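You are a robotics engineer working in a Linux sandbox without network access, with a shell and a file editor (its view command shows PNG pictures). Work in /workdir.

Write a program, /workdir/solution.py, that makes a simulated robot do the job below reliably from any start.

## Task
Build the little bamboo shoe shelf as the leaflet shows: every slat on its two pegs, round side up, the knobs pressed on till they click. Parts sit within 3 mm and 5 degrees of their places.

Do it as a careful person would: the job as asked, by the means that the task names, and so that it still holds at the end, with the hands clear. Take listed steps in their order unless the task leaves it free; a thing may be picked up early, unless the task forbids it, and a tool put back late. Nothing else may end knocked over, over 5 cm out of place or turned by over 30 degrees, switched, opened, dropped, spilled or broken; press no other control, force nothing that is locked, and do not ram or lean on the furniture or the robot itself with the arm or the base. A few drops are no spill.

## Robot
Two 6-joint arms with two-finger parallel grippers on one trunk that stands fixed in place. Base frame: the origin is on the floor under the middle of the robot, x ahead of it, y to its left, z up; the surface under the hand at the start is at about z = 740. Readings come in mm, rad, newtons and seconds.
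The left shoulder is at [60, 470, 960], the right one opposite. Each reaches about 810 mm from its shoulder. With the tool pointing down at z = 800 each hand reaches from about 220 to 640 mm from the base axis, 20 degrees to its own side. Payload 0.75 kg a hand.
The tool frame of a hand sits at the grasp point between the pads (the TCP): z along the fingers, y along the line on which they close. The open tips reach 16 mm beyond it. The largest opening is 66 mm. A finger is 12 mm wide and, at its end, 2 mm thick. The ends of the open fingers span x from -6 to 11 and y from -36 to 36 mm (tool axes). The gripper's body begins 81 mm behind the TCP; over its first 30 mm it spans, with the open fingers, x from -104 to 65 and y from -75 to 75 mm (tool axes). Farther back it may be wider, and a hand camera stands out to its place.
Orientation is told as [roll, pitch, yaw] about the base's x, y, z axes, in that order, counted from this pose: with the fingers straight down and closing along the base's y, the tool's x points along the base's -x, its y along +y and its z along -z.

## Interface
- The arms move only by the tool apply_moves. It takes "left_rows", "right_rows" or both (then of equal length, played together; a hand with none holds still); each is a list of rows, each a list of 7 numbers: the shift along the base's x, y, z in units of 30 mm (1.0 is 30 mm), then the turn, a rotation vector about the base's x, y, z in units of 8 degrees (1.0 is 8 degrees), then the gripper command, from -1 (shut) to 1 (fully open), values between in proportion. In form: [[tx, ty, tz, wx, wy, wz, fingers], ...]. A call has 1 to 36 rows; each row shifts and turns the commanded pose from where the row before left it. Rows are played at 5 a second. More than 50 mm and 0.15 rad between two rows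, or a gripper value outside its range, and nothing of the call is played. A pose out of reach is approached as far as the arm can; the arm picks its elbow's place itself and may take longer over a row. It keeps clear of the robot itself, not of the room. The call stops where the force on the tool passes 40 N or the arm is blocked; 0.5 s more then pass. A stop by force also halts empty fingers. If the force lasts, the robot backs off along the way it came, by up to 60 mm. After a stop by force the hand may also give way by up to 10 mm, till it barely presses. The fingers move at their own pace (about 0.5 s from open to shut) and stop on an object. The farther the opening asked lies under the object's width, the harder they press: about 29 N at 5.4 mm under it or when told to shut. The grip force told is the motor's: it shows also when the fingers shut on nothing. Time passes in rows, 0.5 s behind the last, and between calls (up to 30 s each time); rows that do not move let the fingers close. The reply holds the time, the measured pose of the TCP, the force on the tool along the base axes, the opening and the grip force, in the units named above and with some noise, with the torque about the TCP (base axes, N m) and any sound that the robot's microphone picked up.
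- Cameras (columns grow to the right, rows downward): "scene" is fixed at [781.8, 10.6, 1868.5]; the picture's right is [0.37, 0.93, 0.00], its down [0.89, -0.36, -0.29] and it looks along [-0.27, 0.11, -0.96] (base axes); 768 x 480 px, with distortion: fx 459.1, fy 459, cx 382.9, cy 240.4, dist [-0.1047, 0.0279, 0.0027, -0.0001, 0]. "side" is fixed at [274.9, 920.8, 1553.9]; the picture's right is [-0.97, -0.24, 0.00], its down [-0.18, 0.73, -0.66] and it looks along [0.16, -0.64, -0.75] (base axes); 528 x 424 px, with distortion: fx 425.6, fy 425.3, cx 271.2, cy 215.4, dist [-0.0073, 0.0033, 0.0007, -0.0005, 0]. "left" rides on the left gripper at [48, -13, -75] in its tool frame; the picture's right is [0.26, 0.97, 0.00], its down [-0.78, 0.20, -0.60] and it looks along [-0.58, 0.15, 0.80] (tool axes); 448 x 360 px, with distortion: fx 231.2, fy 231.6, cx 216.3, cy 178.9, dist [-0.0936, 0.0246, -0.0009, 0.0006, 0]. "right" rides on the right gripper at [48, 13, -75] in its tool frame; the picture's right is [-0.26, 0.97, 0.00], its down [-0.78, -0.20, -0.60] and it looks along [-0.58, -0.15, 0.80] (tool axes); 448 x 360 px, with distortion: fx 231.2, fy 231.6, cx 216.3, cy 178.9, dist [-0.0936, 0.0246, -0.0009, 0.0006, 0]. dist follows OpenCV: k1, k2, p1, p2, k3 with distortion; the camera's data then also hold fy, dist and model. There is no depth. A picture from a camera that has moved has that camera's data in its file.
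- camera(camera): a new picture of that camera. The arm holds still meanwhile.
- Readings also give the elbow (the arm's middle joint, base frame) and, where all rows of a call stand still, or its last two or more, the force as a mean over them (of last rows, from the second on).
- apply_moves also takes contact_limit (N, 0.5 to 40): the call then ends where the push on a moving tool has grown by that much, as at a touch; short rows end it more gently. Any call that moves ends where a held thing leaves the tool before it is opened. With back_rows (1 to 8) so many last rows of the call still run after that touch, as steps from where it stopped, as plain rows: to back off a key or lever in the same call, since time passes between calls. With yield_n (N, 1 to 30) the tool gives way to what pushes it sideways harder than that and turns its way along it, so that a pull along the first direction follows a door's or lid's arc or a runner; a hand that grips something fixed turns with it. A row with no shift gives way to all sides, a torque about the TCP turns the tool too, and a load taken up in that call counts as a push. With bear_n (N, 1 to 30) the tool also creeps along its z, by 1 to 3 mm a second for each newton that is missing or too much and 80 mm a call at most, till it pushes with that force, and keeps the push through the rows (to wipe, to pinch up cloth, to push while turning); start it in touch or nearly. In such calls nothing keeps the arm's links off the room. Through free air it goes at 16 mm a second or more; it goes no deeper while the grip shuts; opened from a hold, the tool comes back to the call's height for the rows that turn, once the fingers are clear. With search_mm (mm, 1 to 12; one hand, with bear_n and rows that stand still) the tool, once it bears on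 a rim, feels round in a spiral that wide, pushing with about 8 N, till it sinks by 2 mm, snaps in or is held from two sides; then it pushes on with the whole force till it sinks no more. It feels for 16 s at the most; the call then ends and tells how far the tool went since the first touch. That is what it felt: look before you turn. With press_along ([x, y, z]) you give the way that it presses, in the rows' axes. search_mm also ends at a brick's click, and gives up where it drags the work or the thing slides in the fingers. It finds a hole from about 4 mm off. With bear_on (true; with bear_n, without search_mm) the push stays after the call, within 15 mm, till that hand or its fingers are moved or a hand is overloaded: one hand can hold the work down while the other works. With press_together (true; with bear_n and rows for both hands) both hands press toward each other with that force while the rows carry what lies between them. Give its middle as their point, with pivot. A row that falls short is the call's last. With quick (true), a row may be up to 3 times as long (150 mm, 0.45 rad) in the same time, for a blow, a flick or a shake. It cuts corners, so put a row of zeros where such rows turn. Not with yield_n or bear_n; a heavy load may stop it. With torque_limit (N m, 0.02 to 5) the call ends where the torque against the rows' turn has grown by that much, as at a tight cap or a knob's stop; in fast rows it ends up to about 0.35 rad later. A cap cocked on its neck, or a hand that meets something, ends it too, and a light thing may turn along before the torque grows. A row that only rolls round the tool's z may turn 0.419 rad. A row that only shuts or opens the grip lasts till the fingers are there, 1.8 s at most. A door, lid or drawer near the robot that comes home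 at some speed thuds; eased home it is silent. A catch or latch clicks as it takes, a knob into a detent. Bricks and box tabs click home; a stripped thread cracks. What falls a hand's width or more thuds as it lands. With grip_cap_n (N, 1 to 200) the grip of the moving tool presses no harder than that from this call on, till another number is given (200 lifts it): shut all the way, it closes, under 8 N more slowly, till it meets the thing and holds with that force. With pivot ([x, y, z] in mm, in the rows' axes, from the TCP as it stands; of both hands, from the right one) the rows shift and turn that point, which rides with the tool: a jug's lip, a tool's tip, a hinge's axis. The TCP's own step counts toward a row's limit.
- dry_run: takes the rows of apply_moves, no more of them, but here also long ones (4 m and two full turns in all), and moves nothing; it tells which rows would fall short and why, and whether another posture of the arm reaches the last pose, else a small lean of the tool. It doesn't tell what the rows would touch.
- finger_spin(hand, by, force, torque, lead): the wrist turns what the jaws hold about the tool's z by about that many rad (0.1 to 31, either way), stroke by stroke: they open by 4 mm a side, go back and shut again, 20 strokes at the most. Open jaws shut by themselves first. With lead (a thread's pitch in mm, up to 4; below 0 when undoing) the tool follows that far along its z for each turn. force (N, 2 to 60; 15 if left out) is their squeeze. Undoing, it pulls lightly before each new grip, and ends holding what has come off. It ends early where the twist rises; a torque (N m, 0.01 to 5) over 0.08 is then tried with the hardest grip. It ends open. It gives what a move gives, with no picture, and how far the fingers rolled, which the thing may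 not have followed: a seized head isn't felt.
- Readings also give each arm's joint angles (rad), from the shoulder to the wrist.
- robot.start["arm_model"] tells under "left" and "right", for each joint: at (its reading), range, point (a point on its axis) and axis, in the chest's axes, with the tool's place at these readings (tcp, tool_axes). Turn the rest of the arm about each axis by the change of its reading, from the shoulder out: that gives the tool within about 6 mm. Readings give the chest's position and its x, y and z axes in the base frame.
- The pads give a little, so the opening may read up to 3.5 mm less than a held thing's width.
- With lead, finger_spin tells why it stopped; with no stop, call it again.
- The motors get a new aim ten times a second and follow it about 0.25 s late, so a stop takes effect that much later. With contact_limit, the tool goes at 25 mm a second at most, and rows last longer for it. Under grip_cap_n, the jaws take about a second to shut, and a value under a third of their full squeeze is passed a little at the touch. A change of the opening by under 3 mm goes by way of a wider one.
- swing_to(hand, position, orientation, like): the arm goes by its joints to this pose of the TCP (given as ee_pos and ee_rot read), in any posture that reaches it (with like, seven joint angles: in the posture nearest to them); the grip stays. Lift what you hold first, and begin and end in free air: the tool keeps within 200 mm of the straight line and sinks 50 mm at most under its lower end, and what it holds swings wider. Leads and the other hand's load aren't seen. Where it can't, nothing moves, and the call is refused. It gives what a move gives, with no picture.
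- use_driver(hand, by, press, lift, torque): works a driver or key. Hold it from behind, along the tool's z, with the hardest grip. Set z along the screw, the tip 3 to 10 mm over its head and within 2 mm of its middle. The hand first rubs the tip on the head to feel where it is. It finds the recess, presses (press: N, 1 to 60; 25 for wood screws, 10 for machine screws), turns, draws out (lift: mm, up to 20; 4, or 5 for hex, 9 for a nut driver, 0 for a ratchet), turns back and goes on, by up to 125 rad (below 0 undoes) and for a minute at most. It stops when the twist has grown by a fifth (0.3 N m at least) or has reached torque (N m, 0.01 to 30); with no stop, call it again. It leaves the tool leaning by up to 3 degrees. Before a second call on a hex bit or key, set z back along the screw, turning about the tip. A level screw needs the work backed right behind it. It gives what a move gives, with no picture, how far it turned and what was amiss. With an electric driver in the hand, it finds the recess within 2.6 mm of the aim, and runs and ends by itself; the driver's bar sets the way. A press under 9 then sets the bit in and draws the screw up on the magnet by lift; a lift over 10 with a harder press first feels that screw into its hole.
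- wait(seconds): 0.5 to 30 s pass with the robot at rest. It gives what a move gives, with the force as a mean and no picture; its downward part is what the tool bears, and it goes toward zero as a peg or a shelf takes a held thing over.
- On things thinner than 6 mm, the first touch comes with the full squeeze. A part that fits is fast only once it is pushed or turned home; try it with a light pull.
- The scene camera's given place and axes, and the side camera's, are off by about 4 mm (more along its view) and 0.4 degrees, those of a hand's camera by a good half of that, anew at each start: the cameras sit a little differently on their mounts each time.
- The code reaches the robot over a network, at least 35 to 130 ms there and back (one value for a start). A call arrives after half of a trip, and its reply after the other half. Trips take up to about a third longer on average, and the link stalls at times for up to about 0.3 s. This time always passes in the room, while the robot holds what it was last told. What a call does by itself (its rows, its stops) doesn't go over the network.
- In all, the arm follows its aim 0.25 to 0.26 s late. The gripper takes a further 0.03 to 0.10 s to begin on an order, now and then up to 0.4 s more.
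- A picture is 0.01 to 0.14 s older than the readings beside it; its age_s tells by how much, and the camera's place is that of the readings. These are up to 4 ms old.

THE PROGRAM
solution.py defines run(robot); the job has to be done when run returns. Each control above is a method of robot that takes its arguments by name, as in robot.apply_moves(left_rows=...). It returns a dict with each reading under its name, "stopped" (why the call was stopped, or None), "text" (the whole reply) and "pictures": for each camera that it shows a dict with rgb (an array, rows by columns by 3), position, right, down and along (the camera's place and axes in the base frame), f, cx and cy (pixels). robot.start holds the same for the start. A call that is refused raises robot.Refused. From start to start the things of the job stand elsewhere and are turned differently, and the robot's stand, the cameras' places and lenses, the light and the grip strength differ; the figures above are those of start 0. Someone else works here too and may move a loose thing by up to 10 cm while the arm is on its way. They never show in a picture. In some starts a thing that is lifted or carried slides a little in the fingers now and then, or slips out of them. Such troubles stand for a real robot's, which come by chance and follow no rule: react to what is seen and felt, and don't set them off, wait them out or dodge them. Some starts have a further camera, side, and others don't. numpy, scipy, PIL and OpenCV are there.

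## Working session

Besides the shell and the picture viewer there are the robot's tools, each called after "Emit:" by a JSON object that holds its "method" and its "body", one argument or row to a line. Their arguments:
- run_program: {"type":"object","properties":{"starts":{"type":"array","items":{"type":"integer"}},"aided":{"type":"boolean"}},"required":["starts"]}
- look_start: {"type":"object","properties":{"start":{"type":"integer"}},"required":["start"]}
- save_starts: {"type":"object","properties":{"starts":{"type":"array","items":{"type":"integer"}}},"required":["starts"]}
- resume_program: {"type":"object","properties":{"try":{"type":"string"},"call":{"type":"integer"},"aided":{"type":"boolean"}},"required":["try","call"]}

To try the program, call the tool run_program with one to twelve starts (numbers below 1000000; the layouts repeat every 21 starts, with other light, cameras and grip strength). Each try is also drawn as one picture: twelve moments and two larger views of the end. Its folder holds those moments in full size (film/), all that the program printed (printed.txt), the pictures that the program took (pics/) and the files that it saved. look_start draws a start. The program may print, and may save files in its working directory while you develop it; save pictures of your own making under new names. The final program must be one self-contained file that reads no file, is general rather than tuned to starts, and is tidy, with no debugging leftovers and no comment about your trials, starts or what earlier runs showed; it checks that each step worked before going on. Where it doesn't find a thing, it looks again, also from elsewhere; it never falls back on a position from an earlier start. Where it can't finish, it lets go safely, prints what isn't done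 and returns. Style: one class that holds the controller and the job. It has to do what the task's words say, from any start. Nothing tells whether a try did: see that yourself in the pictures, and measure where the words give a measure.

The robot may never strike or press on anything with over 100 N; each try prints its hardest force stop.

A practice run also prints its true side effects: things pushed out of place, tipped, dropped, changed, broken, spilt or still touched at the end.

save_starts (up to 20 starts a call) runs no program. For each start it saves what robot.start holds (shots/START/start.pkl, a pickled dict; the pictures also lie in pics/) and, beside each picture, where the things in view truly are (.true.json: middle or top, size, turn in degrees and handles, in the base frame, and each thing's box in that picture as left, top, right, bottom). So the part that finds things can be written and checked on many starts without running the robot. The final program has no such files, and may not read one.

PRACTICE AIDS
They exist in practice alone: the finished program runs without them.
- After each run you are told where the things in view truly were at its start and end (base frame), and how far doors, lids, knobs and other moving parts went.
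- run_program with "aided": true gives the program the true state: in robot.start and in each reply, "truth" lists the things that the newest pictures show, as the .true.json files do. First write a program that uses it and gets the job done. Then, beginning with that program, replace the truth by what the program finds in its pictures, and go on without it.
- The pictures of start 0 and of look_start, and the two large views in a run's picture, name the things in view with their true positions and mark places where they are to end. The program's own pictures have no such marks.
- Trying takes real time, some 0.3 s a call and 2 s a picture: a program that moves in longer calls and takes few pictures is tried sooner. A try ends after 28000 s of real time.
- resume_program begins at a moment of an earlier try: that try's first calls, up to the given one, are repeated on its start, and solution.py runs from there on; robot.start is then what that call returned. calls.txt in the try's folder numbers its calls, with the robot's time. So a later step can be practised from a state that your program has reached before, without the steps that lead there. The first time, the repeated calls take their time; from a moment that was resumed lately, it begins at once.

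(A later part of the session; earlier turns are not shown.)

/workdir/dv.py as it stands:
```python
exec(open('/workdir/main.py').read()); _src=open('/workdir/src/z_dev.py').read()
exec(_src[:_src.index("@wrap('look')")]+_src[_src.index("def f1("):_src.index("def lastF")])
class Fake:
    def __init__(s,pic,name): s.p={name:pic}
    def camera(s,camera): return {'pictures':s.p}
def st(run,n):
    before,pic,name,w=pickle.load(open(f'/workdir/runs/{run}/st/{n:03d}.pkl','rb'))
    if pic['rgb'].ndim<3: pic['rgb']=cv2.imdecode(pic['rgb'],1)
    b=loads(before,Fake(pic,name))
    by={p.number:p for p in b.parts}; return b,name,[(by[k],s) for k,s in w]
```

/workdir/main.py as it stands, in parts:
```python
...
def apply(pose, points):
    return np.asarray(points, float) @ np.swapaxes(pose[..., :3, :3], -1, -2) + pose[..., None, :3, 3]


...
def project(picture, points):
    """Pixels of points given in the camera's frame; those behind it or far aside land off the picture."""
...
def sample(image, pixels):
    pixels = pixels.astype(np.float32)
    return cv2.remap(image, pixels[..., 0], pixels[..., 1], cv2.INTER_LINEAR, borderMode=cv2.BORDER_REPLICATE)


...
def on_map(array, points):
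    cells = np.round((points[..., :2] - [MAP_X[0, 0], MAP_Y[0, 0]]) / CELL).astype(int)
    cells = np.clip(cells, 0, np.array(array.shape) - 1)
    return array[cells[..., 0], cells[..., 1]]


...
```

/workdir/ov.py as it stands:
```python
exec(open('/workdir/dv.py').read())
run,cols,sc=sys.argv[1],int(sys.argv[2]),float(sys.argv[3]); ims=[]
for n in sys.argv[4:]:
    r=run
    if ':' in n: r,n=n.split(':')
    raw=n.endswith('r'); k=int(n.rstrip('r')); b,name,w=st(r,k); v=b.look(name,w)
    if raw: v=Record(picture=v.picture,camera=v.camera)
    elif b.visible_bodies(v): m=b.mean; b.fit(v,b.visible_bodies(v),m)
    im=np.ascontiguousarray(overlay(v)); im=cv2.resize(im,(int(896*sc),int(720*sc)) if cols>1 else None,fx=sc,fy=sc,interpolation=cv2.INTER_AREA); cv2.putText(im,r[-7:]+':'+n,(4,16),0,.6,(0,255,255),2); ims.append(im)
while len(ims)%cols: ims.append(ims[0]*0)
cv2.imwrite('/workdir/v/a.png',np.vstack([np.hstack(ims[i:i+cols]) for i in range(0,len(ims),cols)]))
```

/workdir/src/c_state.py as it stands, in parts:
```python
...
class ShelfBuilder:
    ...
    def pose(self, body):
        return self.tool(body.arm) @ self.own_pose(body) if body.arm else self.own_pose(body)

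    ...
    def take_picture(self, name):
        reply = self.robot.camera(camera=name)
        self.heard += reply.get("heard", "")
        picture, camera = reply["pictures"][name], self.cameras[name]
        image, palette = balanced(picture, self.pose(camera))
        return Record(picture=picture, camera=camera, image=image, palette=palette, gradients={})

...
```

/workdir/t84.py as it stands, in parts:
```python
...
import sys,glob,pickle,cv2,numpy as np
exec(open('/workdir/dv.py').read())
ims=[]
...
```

```bash
cd /workdir && awk '/^PICK c10[0-9]/{p=1} p&&/PICK c2[0-9][0-9]/{exit} p' runs/019_start47/dev.txt | grep "PICK\|PUT\|SURVEY\|TROUBLE\|!!\|opening\|scene" | cut -c1-170; echo; grep "PICK\|PUT\|SURVEY\|TROUBLE\|!!\|DROP" runs/019_start52/dev.txt | sed -n 14,45p | cut -c1-170
```

```text
PICK c103 slat36 at [356 -168 740] right cost 1.2 tcp [-48 0 20] tilt 24 skew 0 lean 0 t527
   opening 0 c110 -> 22.1 28.8
TROUBLE 111 a slat has slipped out
   opening 37 c112 -> 36.9 0.1
  look#37 c115 scene agree 0.94 n21  0.4s
SURVEY 115 [('slat36', '[356 -167 740 1 0]')]
PICK c115 slat40 at [571 -348 740] right cost 2.3 tcp [-48 0 20] tilt 24 skew 0 lean 0 t563
   opening 0 c121 -> 21.8 29.3
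PUT c123 slat40 frame[0 -50 36] cost 1.3
   opening 34 c136 -> 34.2 0.1
PICK c138 slat39 at [337 -125 740] left cost 8.5 tcp [-6 0 20] tilt 33 skew -32 lean 0 t654
  !! 150 {'heard': 'thud'}
   opening 0 c150 -> 21.9 28.5
PUT c152 slat39 frame[0 0 36] cost 0.0
   opening 34 c173 -> 34.8 0.0
  look#57 c178 scene agree 0.84 n22 slat31:0.23/0.27/75 slat36:0.05/0.02/76 knob41:0.05/0.03/20 1.5s
SURVEY 178 [('slat31', '[366 -296 740 -6 0]'), ('slat36', '[344 -210 740 -42 0]'), ('knob41', '[471 -36 753 -0 10]')]
PICK c178 knob42 at [483 -137 740] right cost 6.1 tcp [4 0 22] tilt 0 skew 0 lean 0 t920
   opening 0 c187 -> 21.9 29.4
PUT c189 knob42 table[292 -110 0] cost 6.1
   opening 34 c196 -> 33.2 0.0
PICK c198 rail30 at [585 82 740] left cost 9.9 tcp [-0 -36 22] tilt 33 skew 0 lean 0 t1199
   opening 0 c209 -> 27.5 28.4
PUT c211 rail30 table[435 83 -1] cost 7.0
TROUBLE 212 dropped on purpose
   opening 40 c213 -> 40.2 0.0
  look#66 c217 scene agree 0.95 n20  0.6s
SURVEY 217 [('rail30', '[613 69 740 1 0]')]

PICK c92 slat39 at [419 -174 740] right cost 1.4 tcp [-48 0 20] tilt 24 skew 0 lean 0 t501
PUT c104 slat39 frame[0 -100 36] cost 0.5
PICK c129 slat31 at [513 -79 740] left cost 8.2 tcp [-38 0 19] tilt 40 skew -20 lean 0 t653
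PUT c143 slat31 frame[0 50 36] cost 0.0
PICK c160 slat32 at [456 -122 740] left cost 8.9 tcp [-38 0 19] tilt 40 skew -32 lean 0 t833
PUT c169 slat32 frame[0 100 36] cost 0.0
SURVEY 185 []
PICK c185 slat40 at [384 -300 740] right cost 9.6 tcp [-26 0 18] tilt 0 skew 0 lean 0 t1015
PUT c195 slat40 table[425 -80 0] cost 9.6
PICK c204 knob41 at [676 79 740] left cost 11.0 tcp [-6 0 27] tilt 44 skew 0 lean 0 t1158
PUT c218 knob41 table[255 250 0] cost 5.0
  !! 225 {'heard': 'thud'}
TROUBLE 227 a knob isn't where it was
SURVEY 231 [('knob41', '[404 258 777 1 5]')]
PICK c231 knob41 at [404 258 777] left cost 6.6 tcp [4 0 22] tilt 0 skew 0 lean 0 t1381
PICK c233 knob43 at [684 -313 740] right cost 7.5 tcp [8 0 19] tilt -24 skew 0 lean 0 t1457
PUT c244 knob43 table[345 -140 0] cost 6.8
DROP knob43 7 [564 -201 802]
TROUBLE 245 dropped on purpose
SURVEY 250 [('knob41', '[394 263 788 -21 90]'), ('knob43', '[615 -238 740 0 0]')]
PICK c250 knob41 at [394 263 788] left cost 9.3 tcp [-7 0 29] tilt 53 skew 0 lean 0 t1588
TROUBLE 252 a knob isn't where it was
SURVEY 257 [('knob41', '[489 254 754 0 1]')]
PICK c257 knob43 at [614 -238 740] right cost 9.1 tcp [1 0 23] tilt 12 skew 0 lean 0 t1751
PUT c268 knob43 table[345 -140 0] cost 6.8
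PICK c277 rail29 at [625 133 740] left cost 13.1 tcp [-0 -28 22] tilt 24 skew 0 lean 12 t1999
PUT c290 rail29 table[443 136 -3] cost 6.4
PICK c299 post25 at [553 359 747] left cost 1.3 tcp [11 0 118] tilt -46 skew 0 lean 0 t2178
PUT c308 post25 frame[68 -145 18] cost 0.0
PICK c324 post26 at [573 412 747] left cost 0.1 tcp [2 0 124] tilt 10 skew 0 lean 0 t2382
PUT c333 post26 frame[-68 -145 18] cost 0.0
DROP post26 8 [535 265 827]
```

View /workdir/runs/019_start47/film.png

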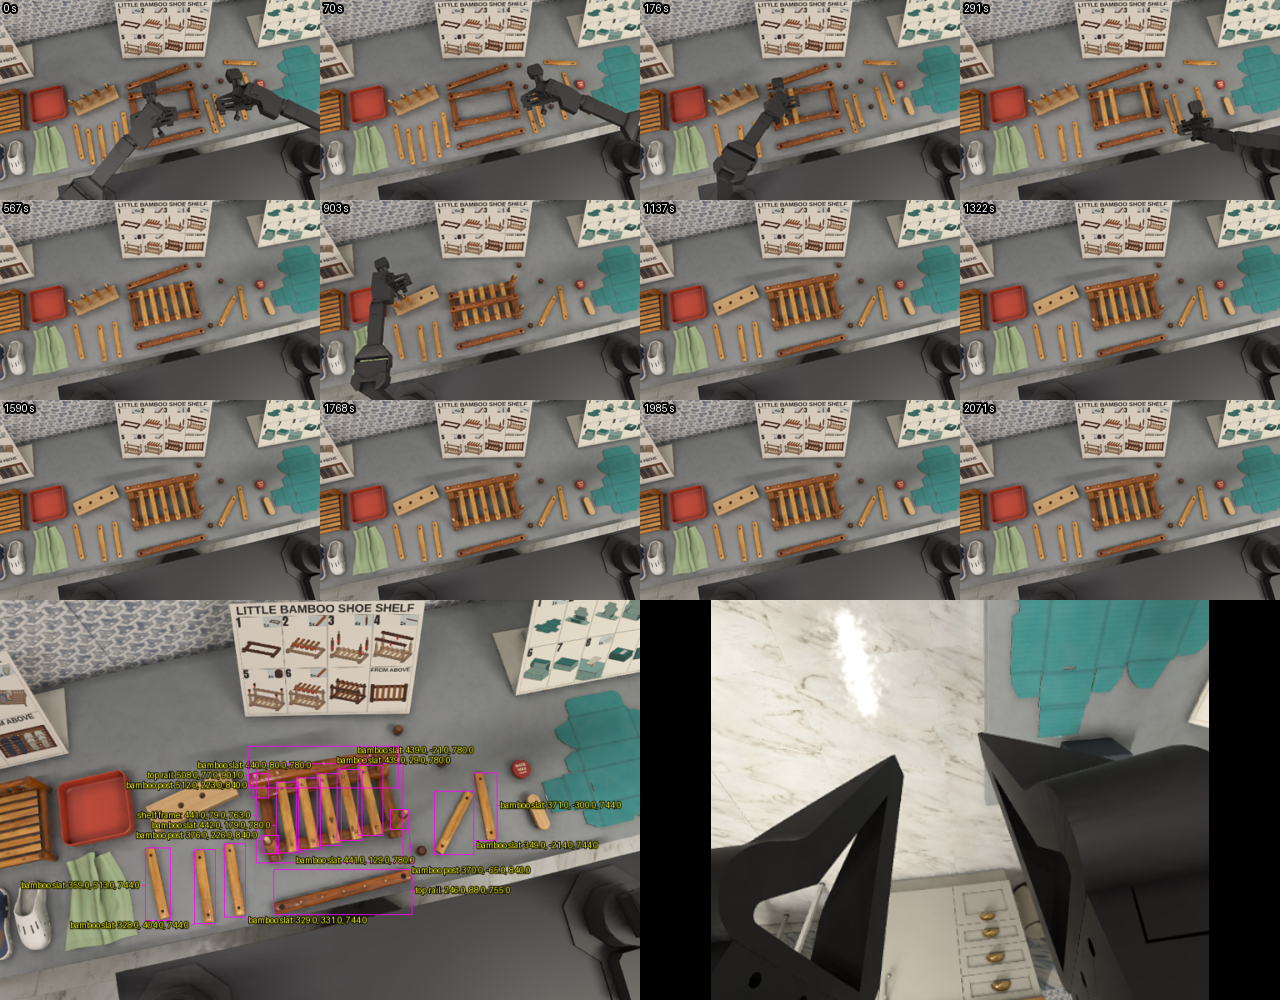

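```bash
cd /workdir && awk '/^PICK c138/{p=1} p&&/^PUT/{exit} p' runs/019_start47/dev.txt | cut -c1-200; echo;  awk '/^PICK c204/{p=1} p&&/^SURVEY/{exit} p' runs/019_start52/dev.txt | cut -c1-200
```

```text
PICK c138 slat39 at [337 -125 740] left cost 8.5 tcp [-6 0 20] tilt 33 skew -32 lean 0 t654
   travel right c138-140 q[-1.35 -0.30 1.75 0.00 1.69 0.00] left [0.1 -10.2 -13.9][0.6 1.1 0.2]
   travel left c140-142 q[-1.29 0.93 1.05 0.55 0.81 -1.12] left [2.7 -7.1 18.1][-1.3 0.1 -0.3]
  look#46 c143 left agree 0.95 n10 slat39:0.95/0.83/171 0.4s
   sight moved [0.1 0.0 -0.0][-0.0 0.0 -0.0]
    to c144 [19.9 -15.5 -12.0][-1.3 0.1 -0.4] left [-0.8 -2.5 0.5][-0.7 -0.3 -0.2] F[-7 19 4]
  look#47 c145 left agree 0.92 n9 slat39:0.91/0.78/150 0.4s
   sight moved [0.0 0.0 0.0][-0.0 0.0 -0.0]
    ease c145-147 [1.2 -3.3 -2.4]>[-0.4 2.3 -1.3][-0.4 0.3 1.0][0.2 0.2 0.1]
    to c148 [7.3 -3.8 -12.4][0.2 0.2 0.1] left [0.5 -2.2 0.5][-0.5 -0.3 0.2] F[-7 20 5]
    to c149 [0.5 -2.2 0.5][-0.5 -0.3 0.2] left [-0.5 1.4 -0.3][0.5 0.2 -0.1] F[-4 13 4]
  !! 150 {'heard': 'thud'}
   opening 0 c150 -> 21.9 28.5
    to c151 [0.0 0.0 32.3][0.0 0.0 0.0] left [1.8 -1.7 7.6][-1.1 -0.5 -0.0] F[4 -11 -7]
  look#48 c152 left agree 0.54 n9 slat36:0.02/0.01/105 slat39:0.89/0.61/120 knob41:0.06/0.05/18 2.5s
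   load moved [-6.2 0.8 3.6][6.1 -0.5 -2.1] open 22.3

PICK c204 knob41 at [676 79 740] left cost 11.0 tcp [-6 0 27] tilt 44 skew 0 lean 0 t1158
   travel right c204-206 q[-1.35 -0.30 1.75 0.00 1.69 0.00] left [-5.5 -10.9 -12.3][0.7 1.9 -0.3]
   travel left c206-208 q[-0.56 0.93 1.12 0.10 0.32 -0.26] left [6.4 -1.3 15.6][-0.8 -0.5 -0.1]
  look#66 c209 left agree 0.94 n4 knob41:1.00/0.85/56 0.4s
   sight moved [-0.0 -0.0 -0.0][0.0 -0.0 0.5]
    to c210 [19.7 -8.4 -0.5][-0.8 -0.4 0.4] left [-0.5 -2.1 1.3][-0.0 -0.2 0.1] F[-8 5 4]
  look#67 c211 left agree 0.89 n4 knob41:0.95/0.81/61 0.4s
   sight moved [-0.0 -0.0 -0.0][-0.0 -0.0 -0.1]
    ease c211-213 [2.0 -3.3 -1.7]>[0.3 1.7 -1.3][-0.2 1.0 -0.2][0.3 0.1 -0.2]
    to c214 [17.0 -8.1 -20.4][0.3 0.1 -0.2] left [0.2 -2.0 0.8][-0.4 -0.0 0.1] F[-20 12 5]
    to c215 [0.2 -2.0 0.8][-0.4 -0.0 0.1] left [0.9 1.2 1.3][0.1 -0.2 0.1] F[-19 13 5]
   opening 0 c216 -> 23.0 33.3
    to c217 [0.0 0.0 37.7][0.0 0.0 0.0] left [-0.9 1.4 4.8][-0.4 -0.0 0.4] F[22 -14 -8]
  look#68 c218 left agree 0.93 n4 knob41:0.54/0.51/48 1.6s
   load moved [-0.8 0.2 -0.4][-0.1 -0.3 0.1] open 23.0
PUT c218 knob41 table[255 250 0] cost 5.0
   travel left c218-219 q[-0.43 0.48 2.06 -0.66 1.23 2.65] left [1.2 -2.6 -19.3][-0.9 -3.1 -0.2]
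  look#69 c220 left agree 0.83 n4 knob41:0.44/0.29/45 finger-13:0.31/0.24/52 finger+14:0.31/0.29/62 1.7s
   load moved [-0.2 -0.2 0.0][0.1 -0.5 -0.1] open 23.0
    to c221 [1.8 -2.9 -54.2][-0.8 -3.8 -0.1] left [1.3 -0.6 -0.1][-0.2 0.1 0.3] F[3 0 4]
    to c222 [1.3 -0.6 -8.1][-0.2 0.1 0.3] left [-0.3 -0.5 0.6][-0.2 0.2 -0.1] F[-7 3 7]
    to c223 [-0.3 -0.5 -0.9][-0.2 0.2 -0.1] left [-0.5 -0.4 -0.9][0.1 -0.1 -0.4] F[-7 6 10]
   SEAT off [0.5 0.3 -0.6] F[-7 6 10]
  !! 225 {'heard': 'thud'}
   opening 34 c225 -> 33.6 0.0
    to c226 [34.7 14.7 40.0][0.0 0.0 0.0] left [3.9 -1.4 -0.2][-0.3 -0.6 -0.3] F[-3 1 -7]
  look#70 c227 left agree 0.55 n4 knob41:0.11/0.10/55 finger+14:0.37/0.26/71 3.3s
   sight moved [0.0 0.0 0.0][0.0 0.0 0.0]
TROUBLE 227 a knob isn't where it was
   opening 34 c228 -> 33.6 0.0
    to c229 [34.9 14.8 39.8][0.0 0.0 0.0] left [0.7 0.9 0.7][-0.3 -0.5 0.5] F[-2 -0 -5]
   travel left c229-230 q[1.35 -0.30 1.75 0.00 1.69 0.00] left [-2.5 2.2 -1.5][1.4 -0.9 0.6]
  look#71 c231 scene agree 0.96 n21  0.6s
```

```bash
cd /workdir && export OMP_NUM_THREADS=1; python3 ov.py 019_start47 3 0.56 46r 47r 48r 019_start52:68r 019_start52:69r 019_start52:70r
```

```text
(no output)
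```

View /workdir/v/a.png

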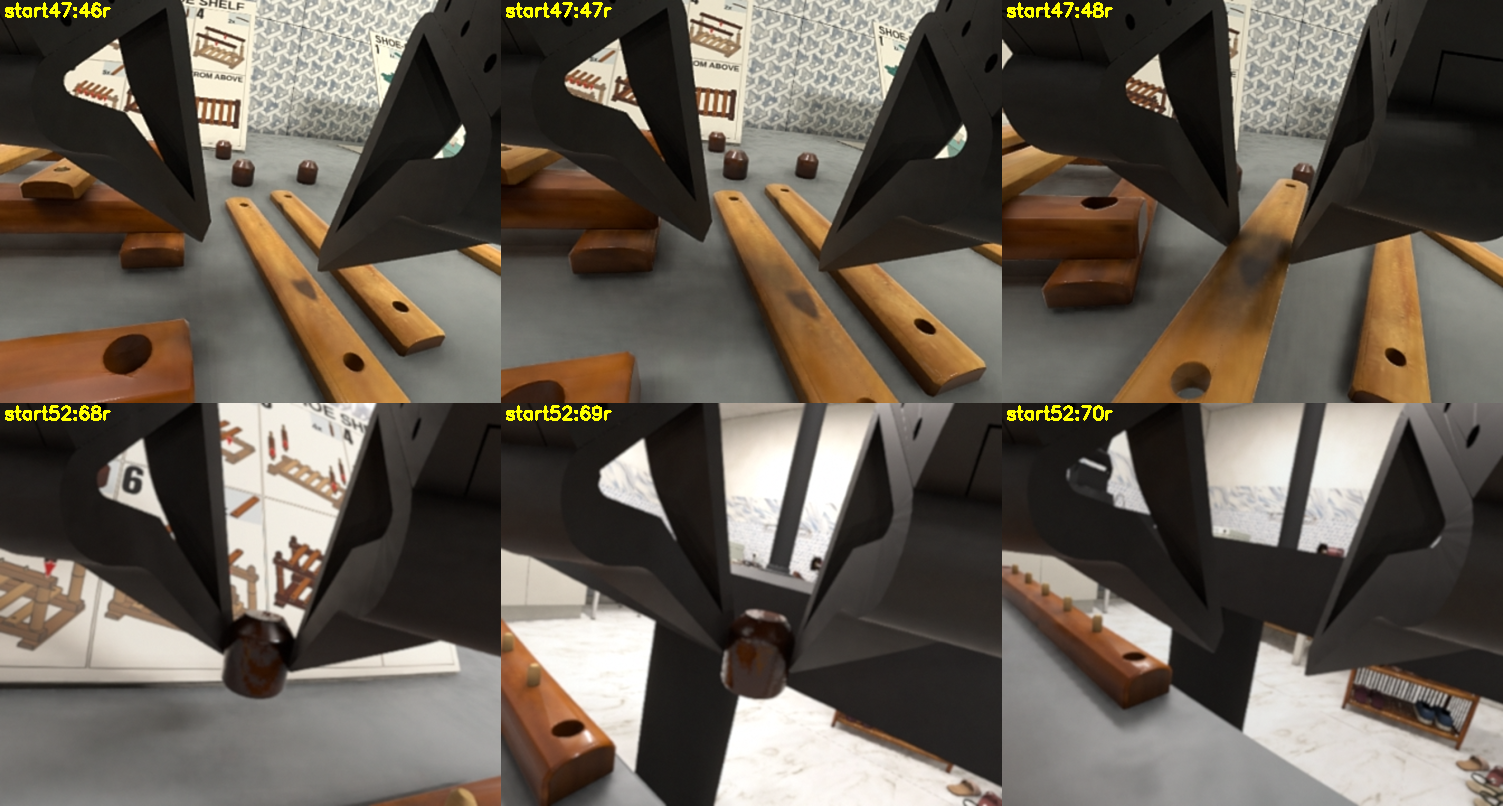

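```bash
cd /workdir && export OMP_NUM_THREADS=1; cat > t86.py <<'EOF'
exec(open('/workdir/dv.py').read())
import glob
ims=[]
for run in sorted(glob.glob('runs/01[89]_start*'))[:21]:
    run=run[5:]; b,name,w=st(run,2); b0,name,w=st(run,1); b.robot=b0.robot; v=b.take_picture('scene'); cam=b.pose(v.camera)
    gx,gy=np.mgrid[400:120:-2.5,650:-600:-2.5]; px=project(v.picture,apply(inv(cam),np.dstack([gx,gy,0*gx+740]))); im=np.ascontiguousarray(sample(v.image,px).clip(0,255).astype(np.uint8)[...,::-1])
    cl=on_map(b.clutter,np.dstack([gx,gy])); ok=(cl>22)&(gx>=180); edge=ok^cv2.erode(ok.astype(np.uint8),np.ones((3,3),np.uint8)).astype(bool); im[edge]=(0,255,0)
    r=int((400-b.table_front)/2.5); im[r,::3]=(0,0,255); cv2.putText(im,run[-2:]+f' {b.table_front:.0f}',(2,105),0,.5,(0,255,255),2); ims.append(im)
cv2.imwrite('v/a.png',np.vstack([np.hstack(ims[i:i+3]) for i in range(0,21,3)]))
EOF
python3 t86.py
```

```text
(no output)
```

View /workdir/v/a.png

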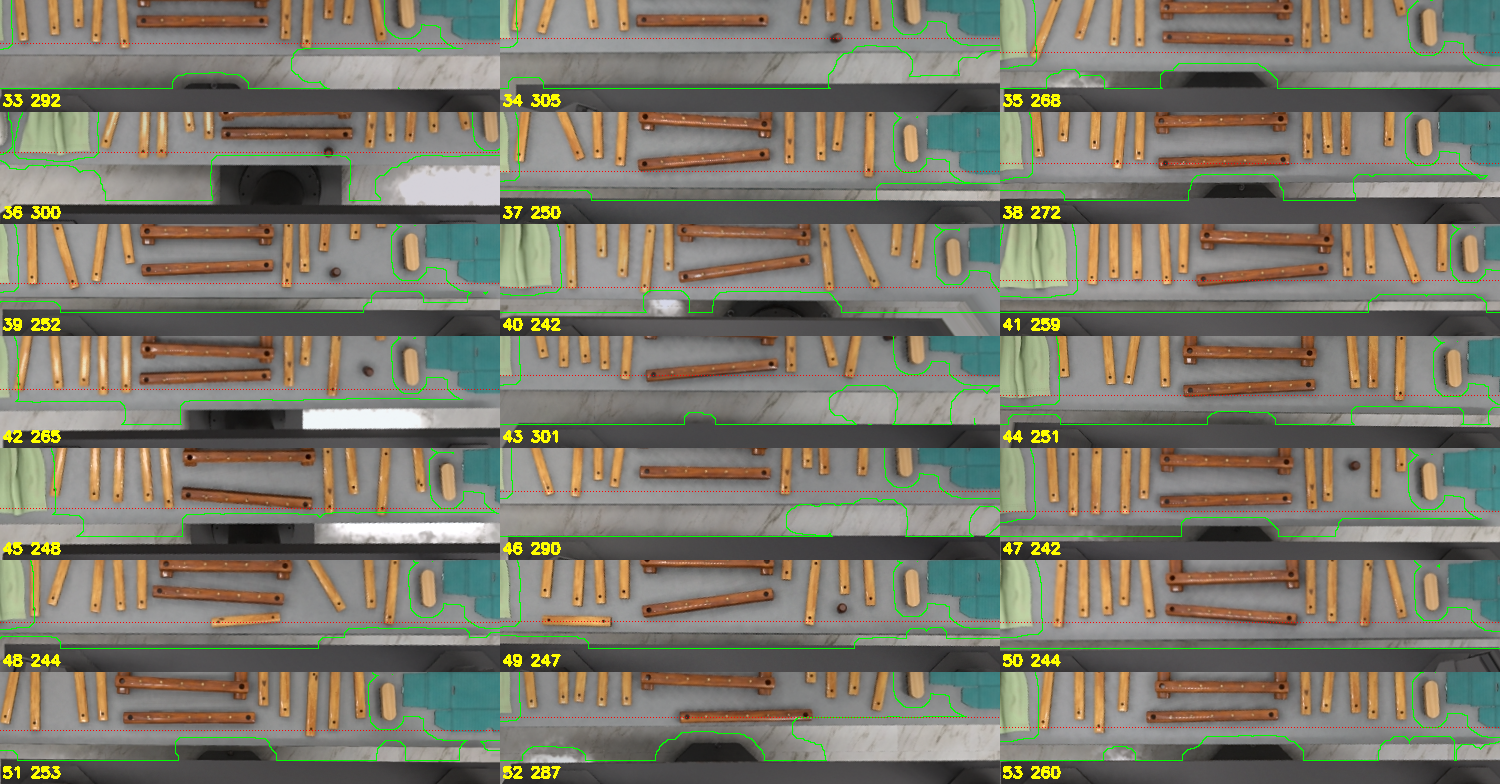

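```bash
cd /workdir && export OMP_NUM_THREADS=1; awk '/^PICK c83/{p=1} p&&/^SURVEY/{exit} p' runs/019_start49/dev.txt | grep -v "ease\|  to c" | head -24 | cut -c1-150; echo; awk '/^PICK c76/{p=1} p&&/^SURVEY/{exit} p' runs/019_start50/dev.txt | grep -v "ease\|  to c" | head -24 | cut -c1-150
```

```text
PICK c83 slat33 at [459 215 772] left cost 1.5 tcp [-30 0 19] tilt 12 skew 0 lean 0 t458
   travel left c83-84 q[-0.69 0.35 1.88 0.23 0.76 -0.80] left [5.4 -4.4 9.4][-0.9 -0.6 -0.4]
  look#30 c85 left agree 0.90 n6 slat33:0.91/0.79/185 0.4s
   sight moved [-2.3 -1.7 7.2][1.3 2.5 0.3]
  look#31 c87 left agree 0.90 n6 slat33:0.91/0.76/185 0.3s
   sight moved [0.1 0.1 -0.2][1.2 -0.1 0.0]
   opening 0 c90 -> 21.9 32.9
  look#32 c92 left agree 0.98 n7 slat33:0.92/0.77/170 0.3s
   load moved [0.1 -0.2 -0.3][-0.7 0.3 0.2] open 21.9
PUT c92 slat33 frame[0 50 36] cost 0.0
   travel left c92-93 q[-0.72 0.46 1.73 0.20 0.80 -0.82] left [0.7 -2.3 1.7][-0.4 -0.0 -0.4]
  look#33 c94 left agree 0.89 n7 frame23:0.84/0.55/253 slat33:0.94/0.78/169 1.9s
   load moved [-0.1 -0.0 0.2][-0.4 -0.1 0.1] open 21.9
  look#34 c96 left agree 0.88 n7 frame23:0.86/0.57/235 slat33:0.94/0.81/170 2.1s
   load moved [0.0 0.0 0.0][-0.3 -0.0 0.1] open 21.9
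  look#35 c100 left agree 0.88 n7 frame23:0.86/0.51/234 slat33:0.93/0.78/168 1.6s
   load moved [0.0 0.0 -0.0][-0.2 0.4 0.1] open 21.9
   SEAT off [-0.3 0.5 2.7 -0.3 -0.1 2.9] F[-2 4 11]
  look#36 c104 left agree 0.86 n7 frame23:0.77/0.51/226 slat33:0.96/0.71/162 2.8s
   load moved [-0.2 0.1 -0.1][-1.1 1.1 -0.0] open 21.9
  look#37 c106 left agree 0.90 n7 frame23:0.86/0.55/228 slat33:0.96/0.85/164 2.0s
   load moved [0.1 -0.0 -0.0][-0.6 0.1 0.2] open 21.9
  look#38 c111 left agree 0.89 n7 frame23:0.83/0.51/218 slat33:0.89/0.73/166 1.9s
   load moved [-0.0 0.0 0.0][-0.4 0.6 0.1] open 21.9

PICK c76 slat38 at [417 -18 786] left cost 2.4 tcp [-5 0 17] tilt -24 skew 0 lean 0 t436
   travel left c76-78 q[-1.12 0.80 1.12 0.55 1.00 1.91] left [3.9 -5.5 15.3][-1.8 -1.5 0.2]
  look#26 c79 left agree 0.95 n9 slat38:0.93/0.76/113 0.4s
   sight moved [-0.0 0.6 -3.1][-9.0 4.6 0.1]
  look#27 c81 left agree 0.96 n11 slat38:0.98/0.79/135 1.3s
   sight moved [-0.6 -0.4 0.9][-4.8 -2.1 -0.0]
   opening 0 c84 -> 22.2 24.0
  look#28 c86 left agree 0.95 n13 slat38:0.81/0.66/187 1.2s
   load moved [1.8 0.3 -0.8][-0.2 -0.5 -0.2] open 22.2
PUT c86 slat38 frame[0 50 36] cost 0.0
   travel left c86-87 q[-0.91 0.56 1.63 0.57 0.72 1.88] left [-0.2 -0.8 -6.2][0.5 0.3 -0.2]
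  look#29 c88 left agree 0.94 n7 frame23:0.88/0.66/334 slat38:0.74/0.60/207 2.5s
   load moved [-0.8 0.1 0.3][-0.0 -0.0 0.0] open 22.2
  look#30 c90 left agree 0.92 n7 frame23:0.90/0.64/296 slat38:0.69/0.61/206 2.6s
   load moved [-0.1 -0.0 0.0][-0.1 -0.0 -0.0] open 22.2
  look#31 c93 left agree 0.88 n6 frame23:0.85/0.60/299 slat38:0.69/0.61/207 2.8s
   load moved [-0.0 -0.1 -0.0][-0.2 0.0 -0.0] open 22.2
   SEAT off [0.6 -0.3 0.7 0.6 -0.7 0.8] F[-1 -1 5]
  look#32 c97 left agree 0.85 n5 frame23:0.80/0.61/294 slat38:0.92/0.68/202 3.0s
   load moved [4.5 -0.2 -1.3][-1.0 -1.0 -0.2] open 22.0
  look#33 c99 left agree 0.86 n6 frame23:0.85/0.57/297 slat38:0.95/0.75/203 2.1s
   load moved [-0.3 0.1 -0.0][-0.5 0.2 -0.3] open 22.0
  look#34 c102 left agree 0.90 n5 frame23:0.91/0.63/296 slat38:0.95/0.77/203 1.5s
   load moved [-0.1 0.0 -0.0][-0.4 0.0 -0.2] open 22.0
```

```bash
cd /workdir && ls && wc -l src/*.py && cat mk.sh
```

```text
__pycache__
ba0.py
ba1.py
core.py
dv.py
e.py
full.py
hold.py
k1.pkl
k2.pkl
k3.pkl
lg.sh
lib0.py
main.py
mk.sh
mont.py
o1.txt
o2.txt
ov.py
p1.pkl
p2.pkl
pics
q1.pkl
q2.pkl
rs.sh
runs
shots
sim.py
sm.py
solution.py
src
src_bak1
src_bak2
src_bak3
src_bak4
src_bak5
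start0
sub.py
t1.py
t10.py
t11.py
t12.py
t13.py
t14.py
t15.py
t16.py
t17.py
t18.py
t19.py
t2.py
t20.py
t21.py
t22.py
t23.py
t24.py
t25.py
t26.py
t27.py
t3.py
t30.py
t31.py
t32.py
t33.py
t34.py
t35.py
t36.py
t37.py
t38.py
t39.py
t4.py
t40.py
t41.py
t42.py
t43.py
t44.py
t45.py
t46.py
t47.py
t48.py
t49.py
t5.py
t50.py
t51.py
t52.py
t53.py
t54.py
t55.py
t56.py
t57.py
t58.py
t59.py
t6.pkl
t6.py
t60.py
t61.py
t62.py
t63.py
t64.py
t65.py
t66.py
t67.py
t68.py
t69.py
t7.py
t70.py
t71.py
t72.py
t73.py
t74.py
t75.py
t76.py
t77.py
t78.py
t79.py
t8.py
t80.py
t81.py
t82.py
t83.py
t84.py
t85.py
t86.py
t9.py
v
vis.py
   310 src/a_geometry.py
   243 src/b_vision.py
   349 src/c_state.py
    98 src/d_motion.py
   136 src/e_survey.py
   225 src/f_plan.py
   382 src/g_job.py
    13 src/x1.py
     2 src/x2.py
    15 src/x3.py
     4 src/x4.py
    12 src/x5.py
    16 src/x6.py
   118 src/z_dev.py
  1923 total
#!/bin/bash
cd /workdir/src; cat [a-h]_*.py > ../main.py; cat ../main.py z_dev.py $1 > ../solution.py; python3 -m py_compile ../solution.py
```

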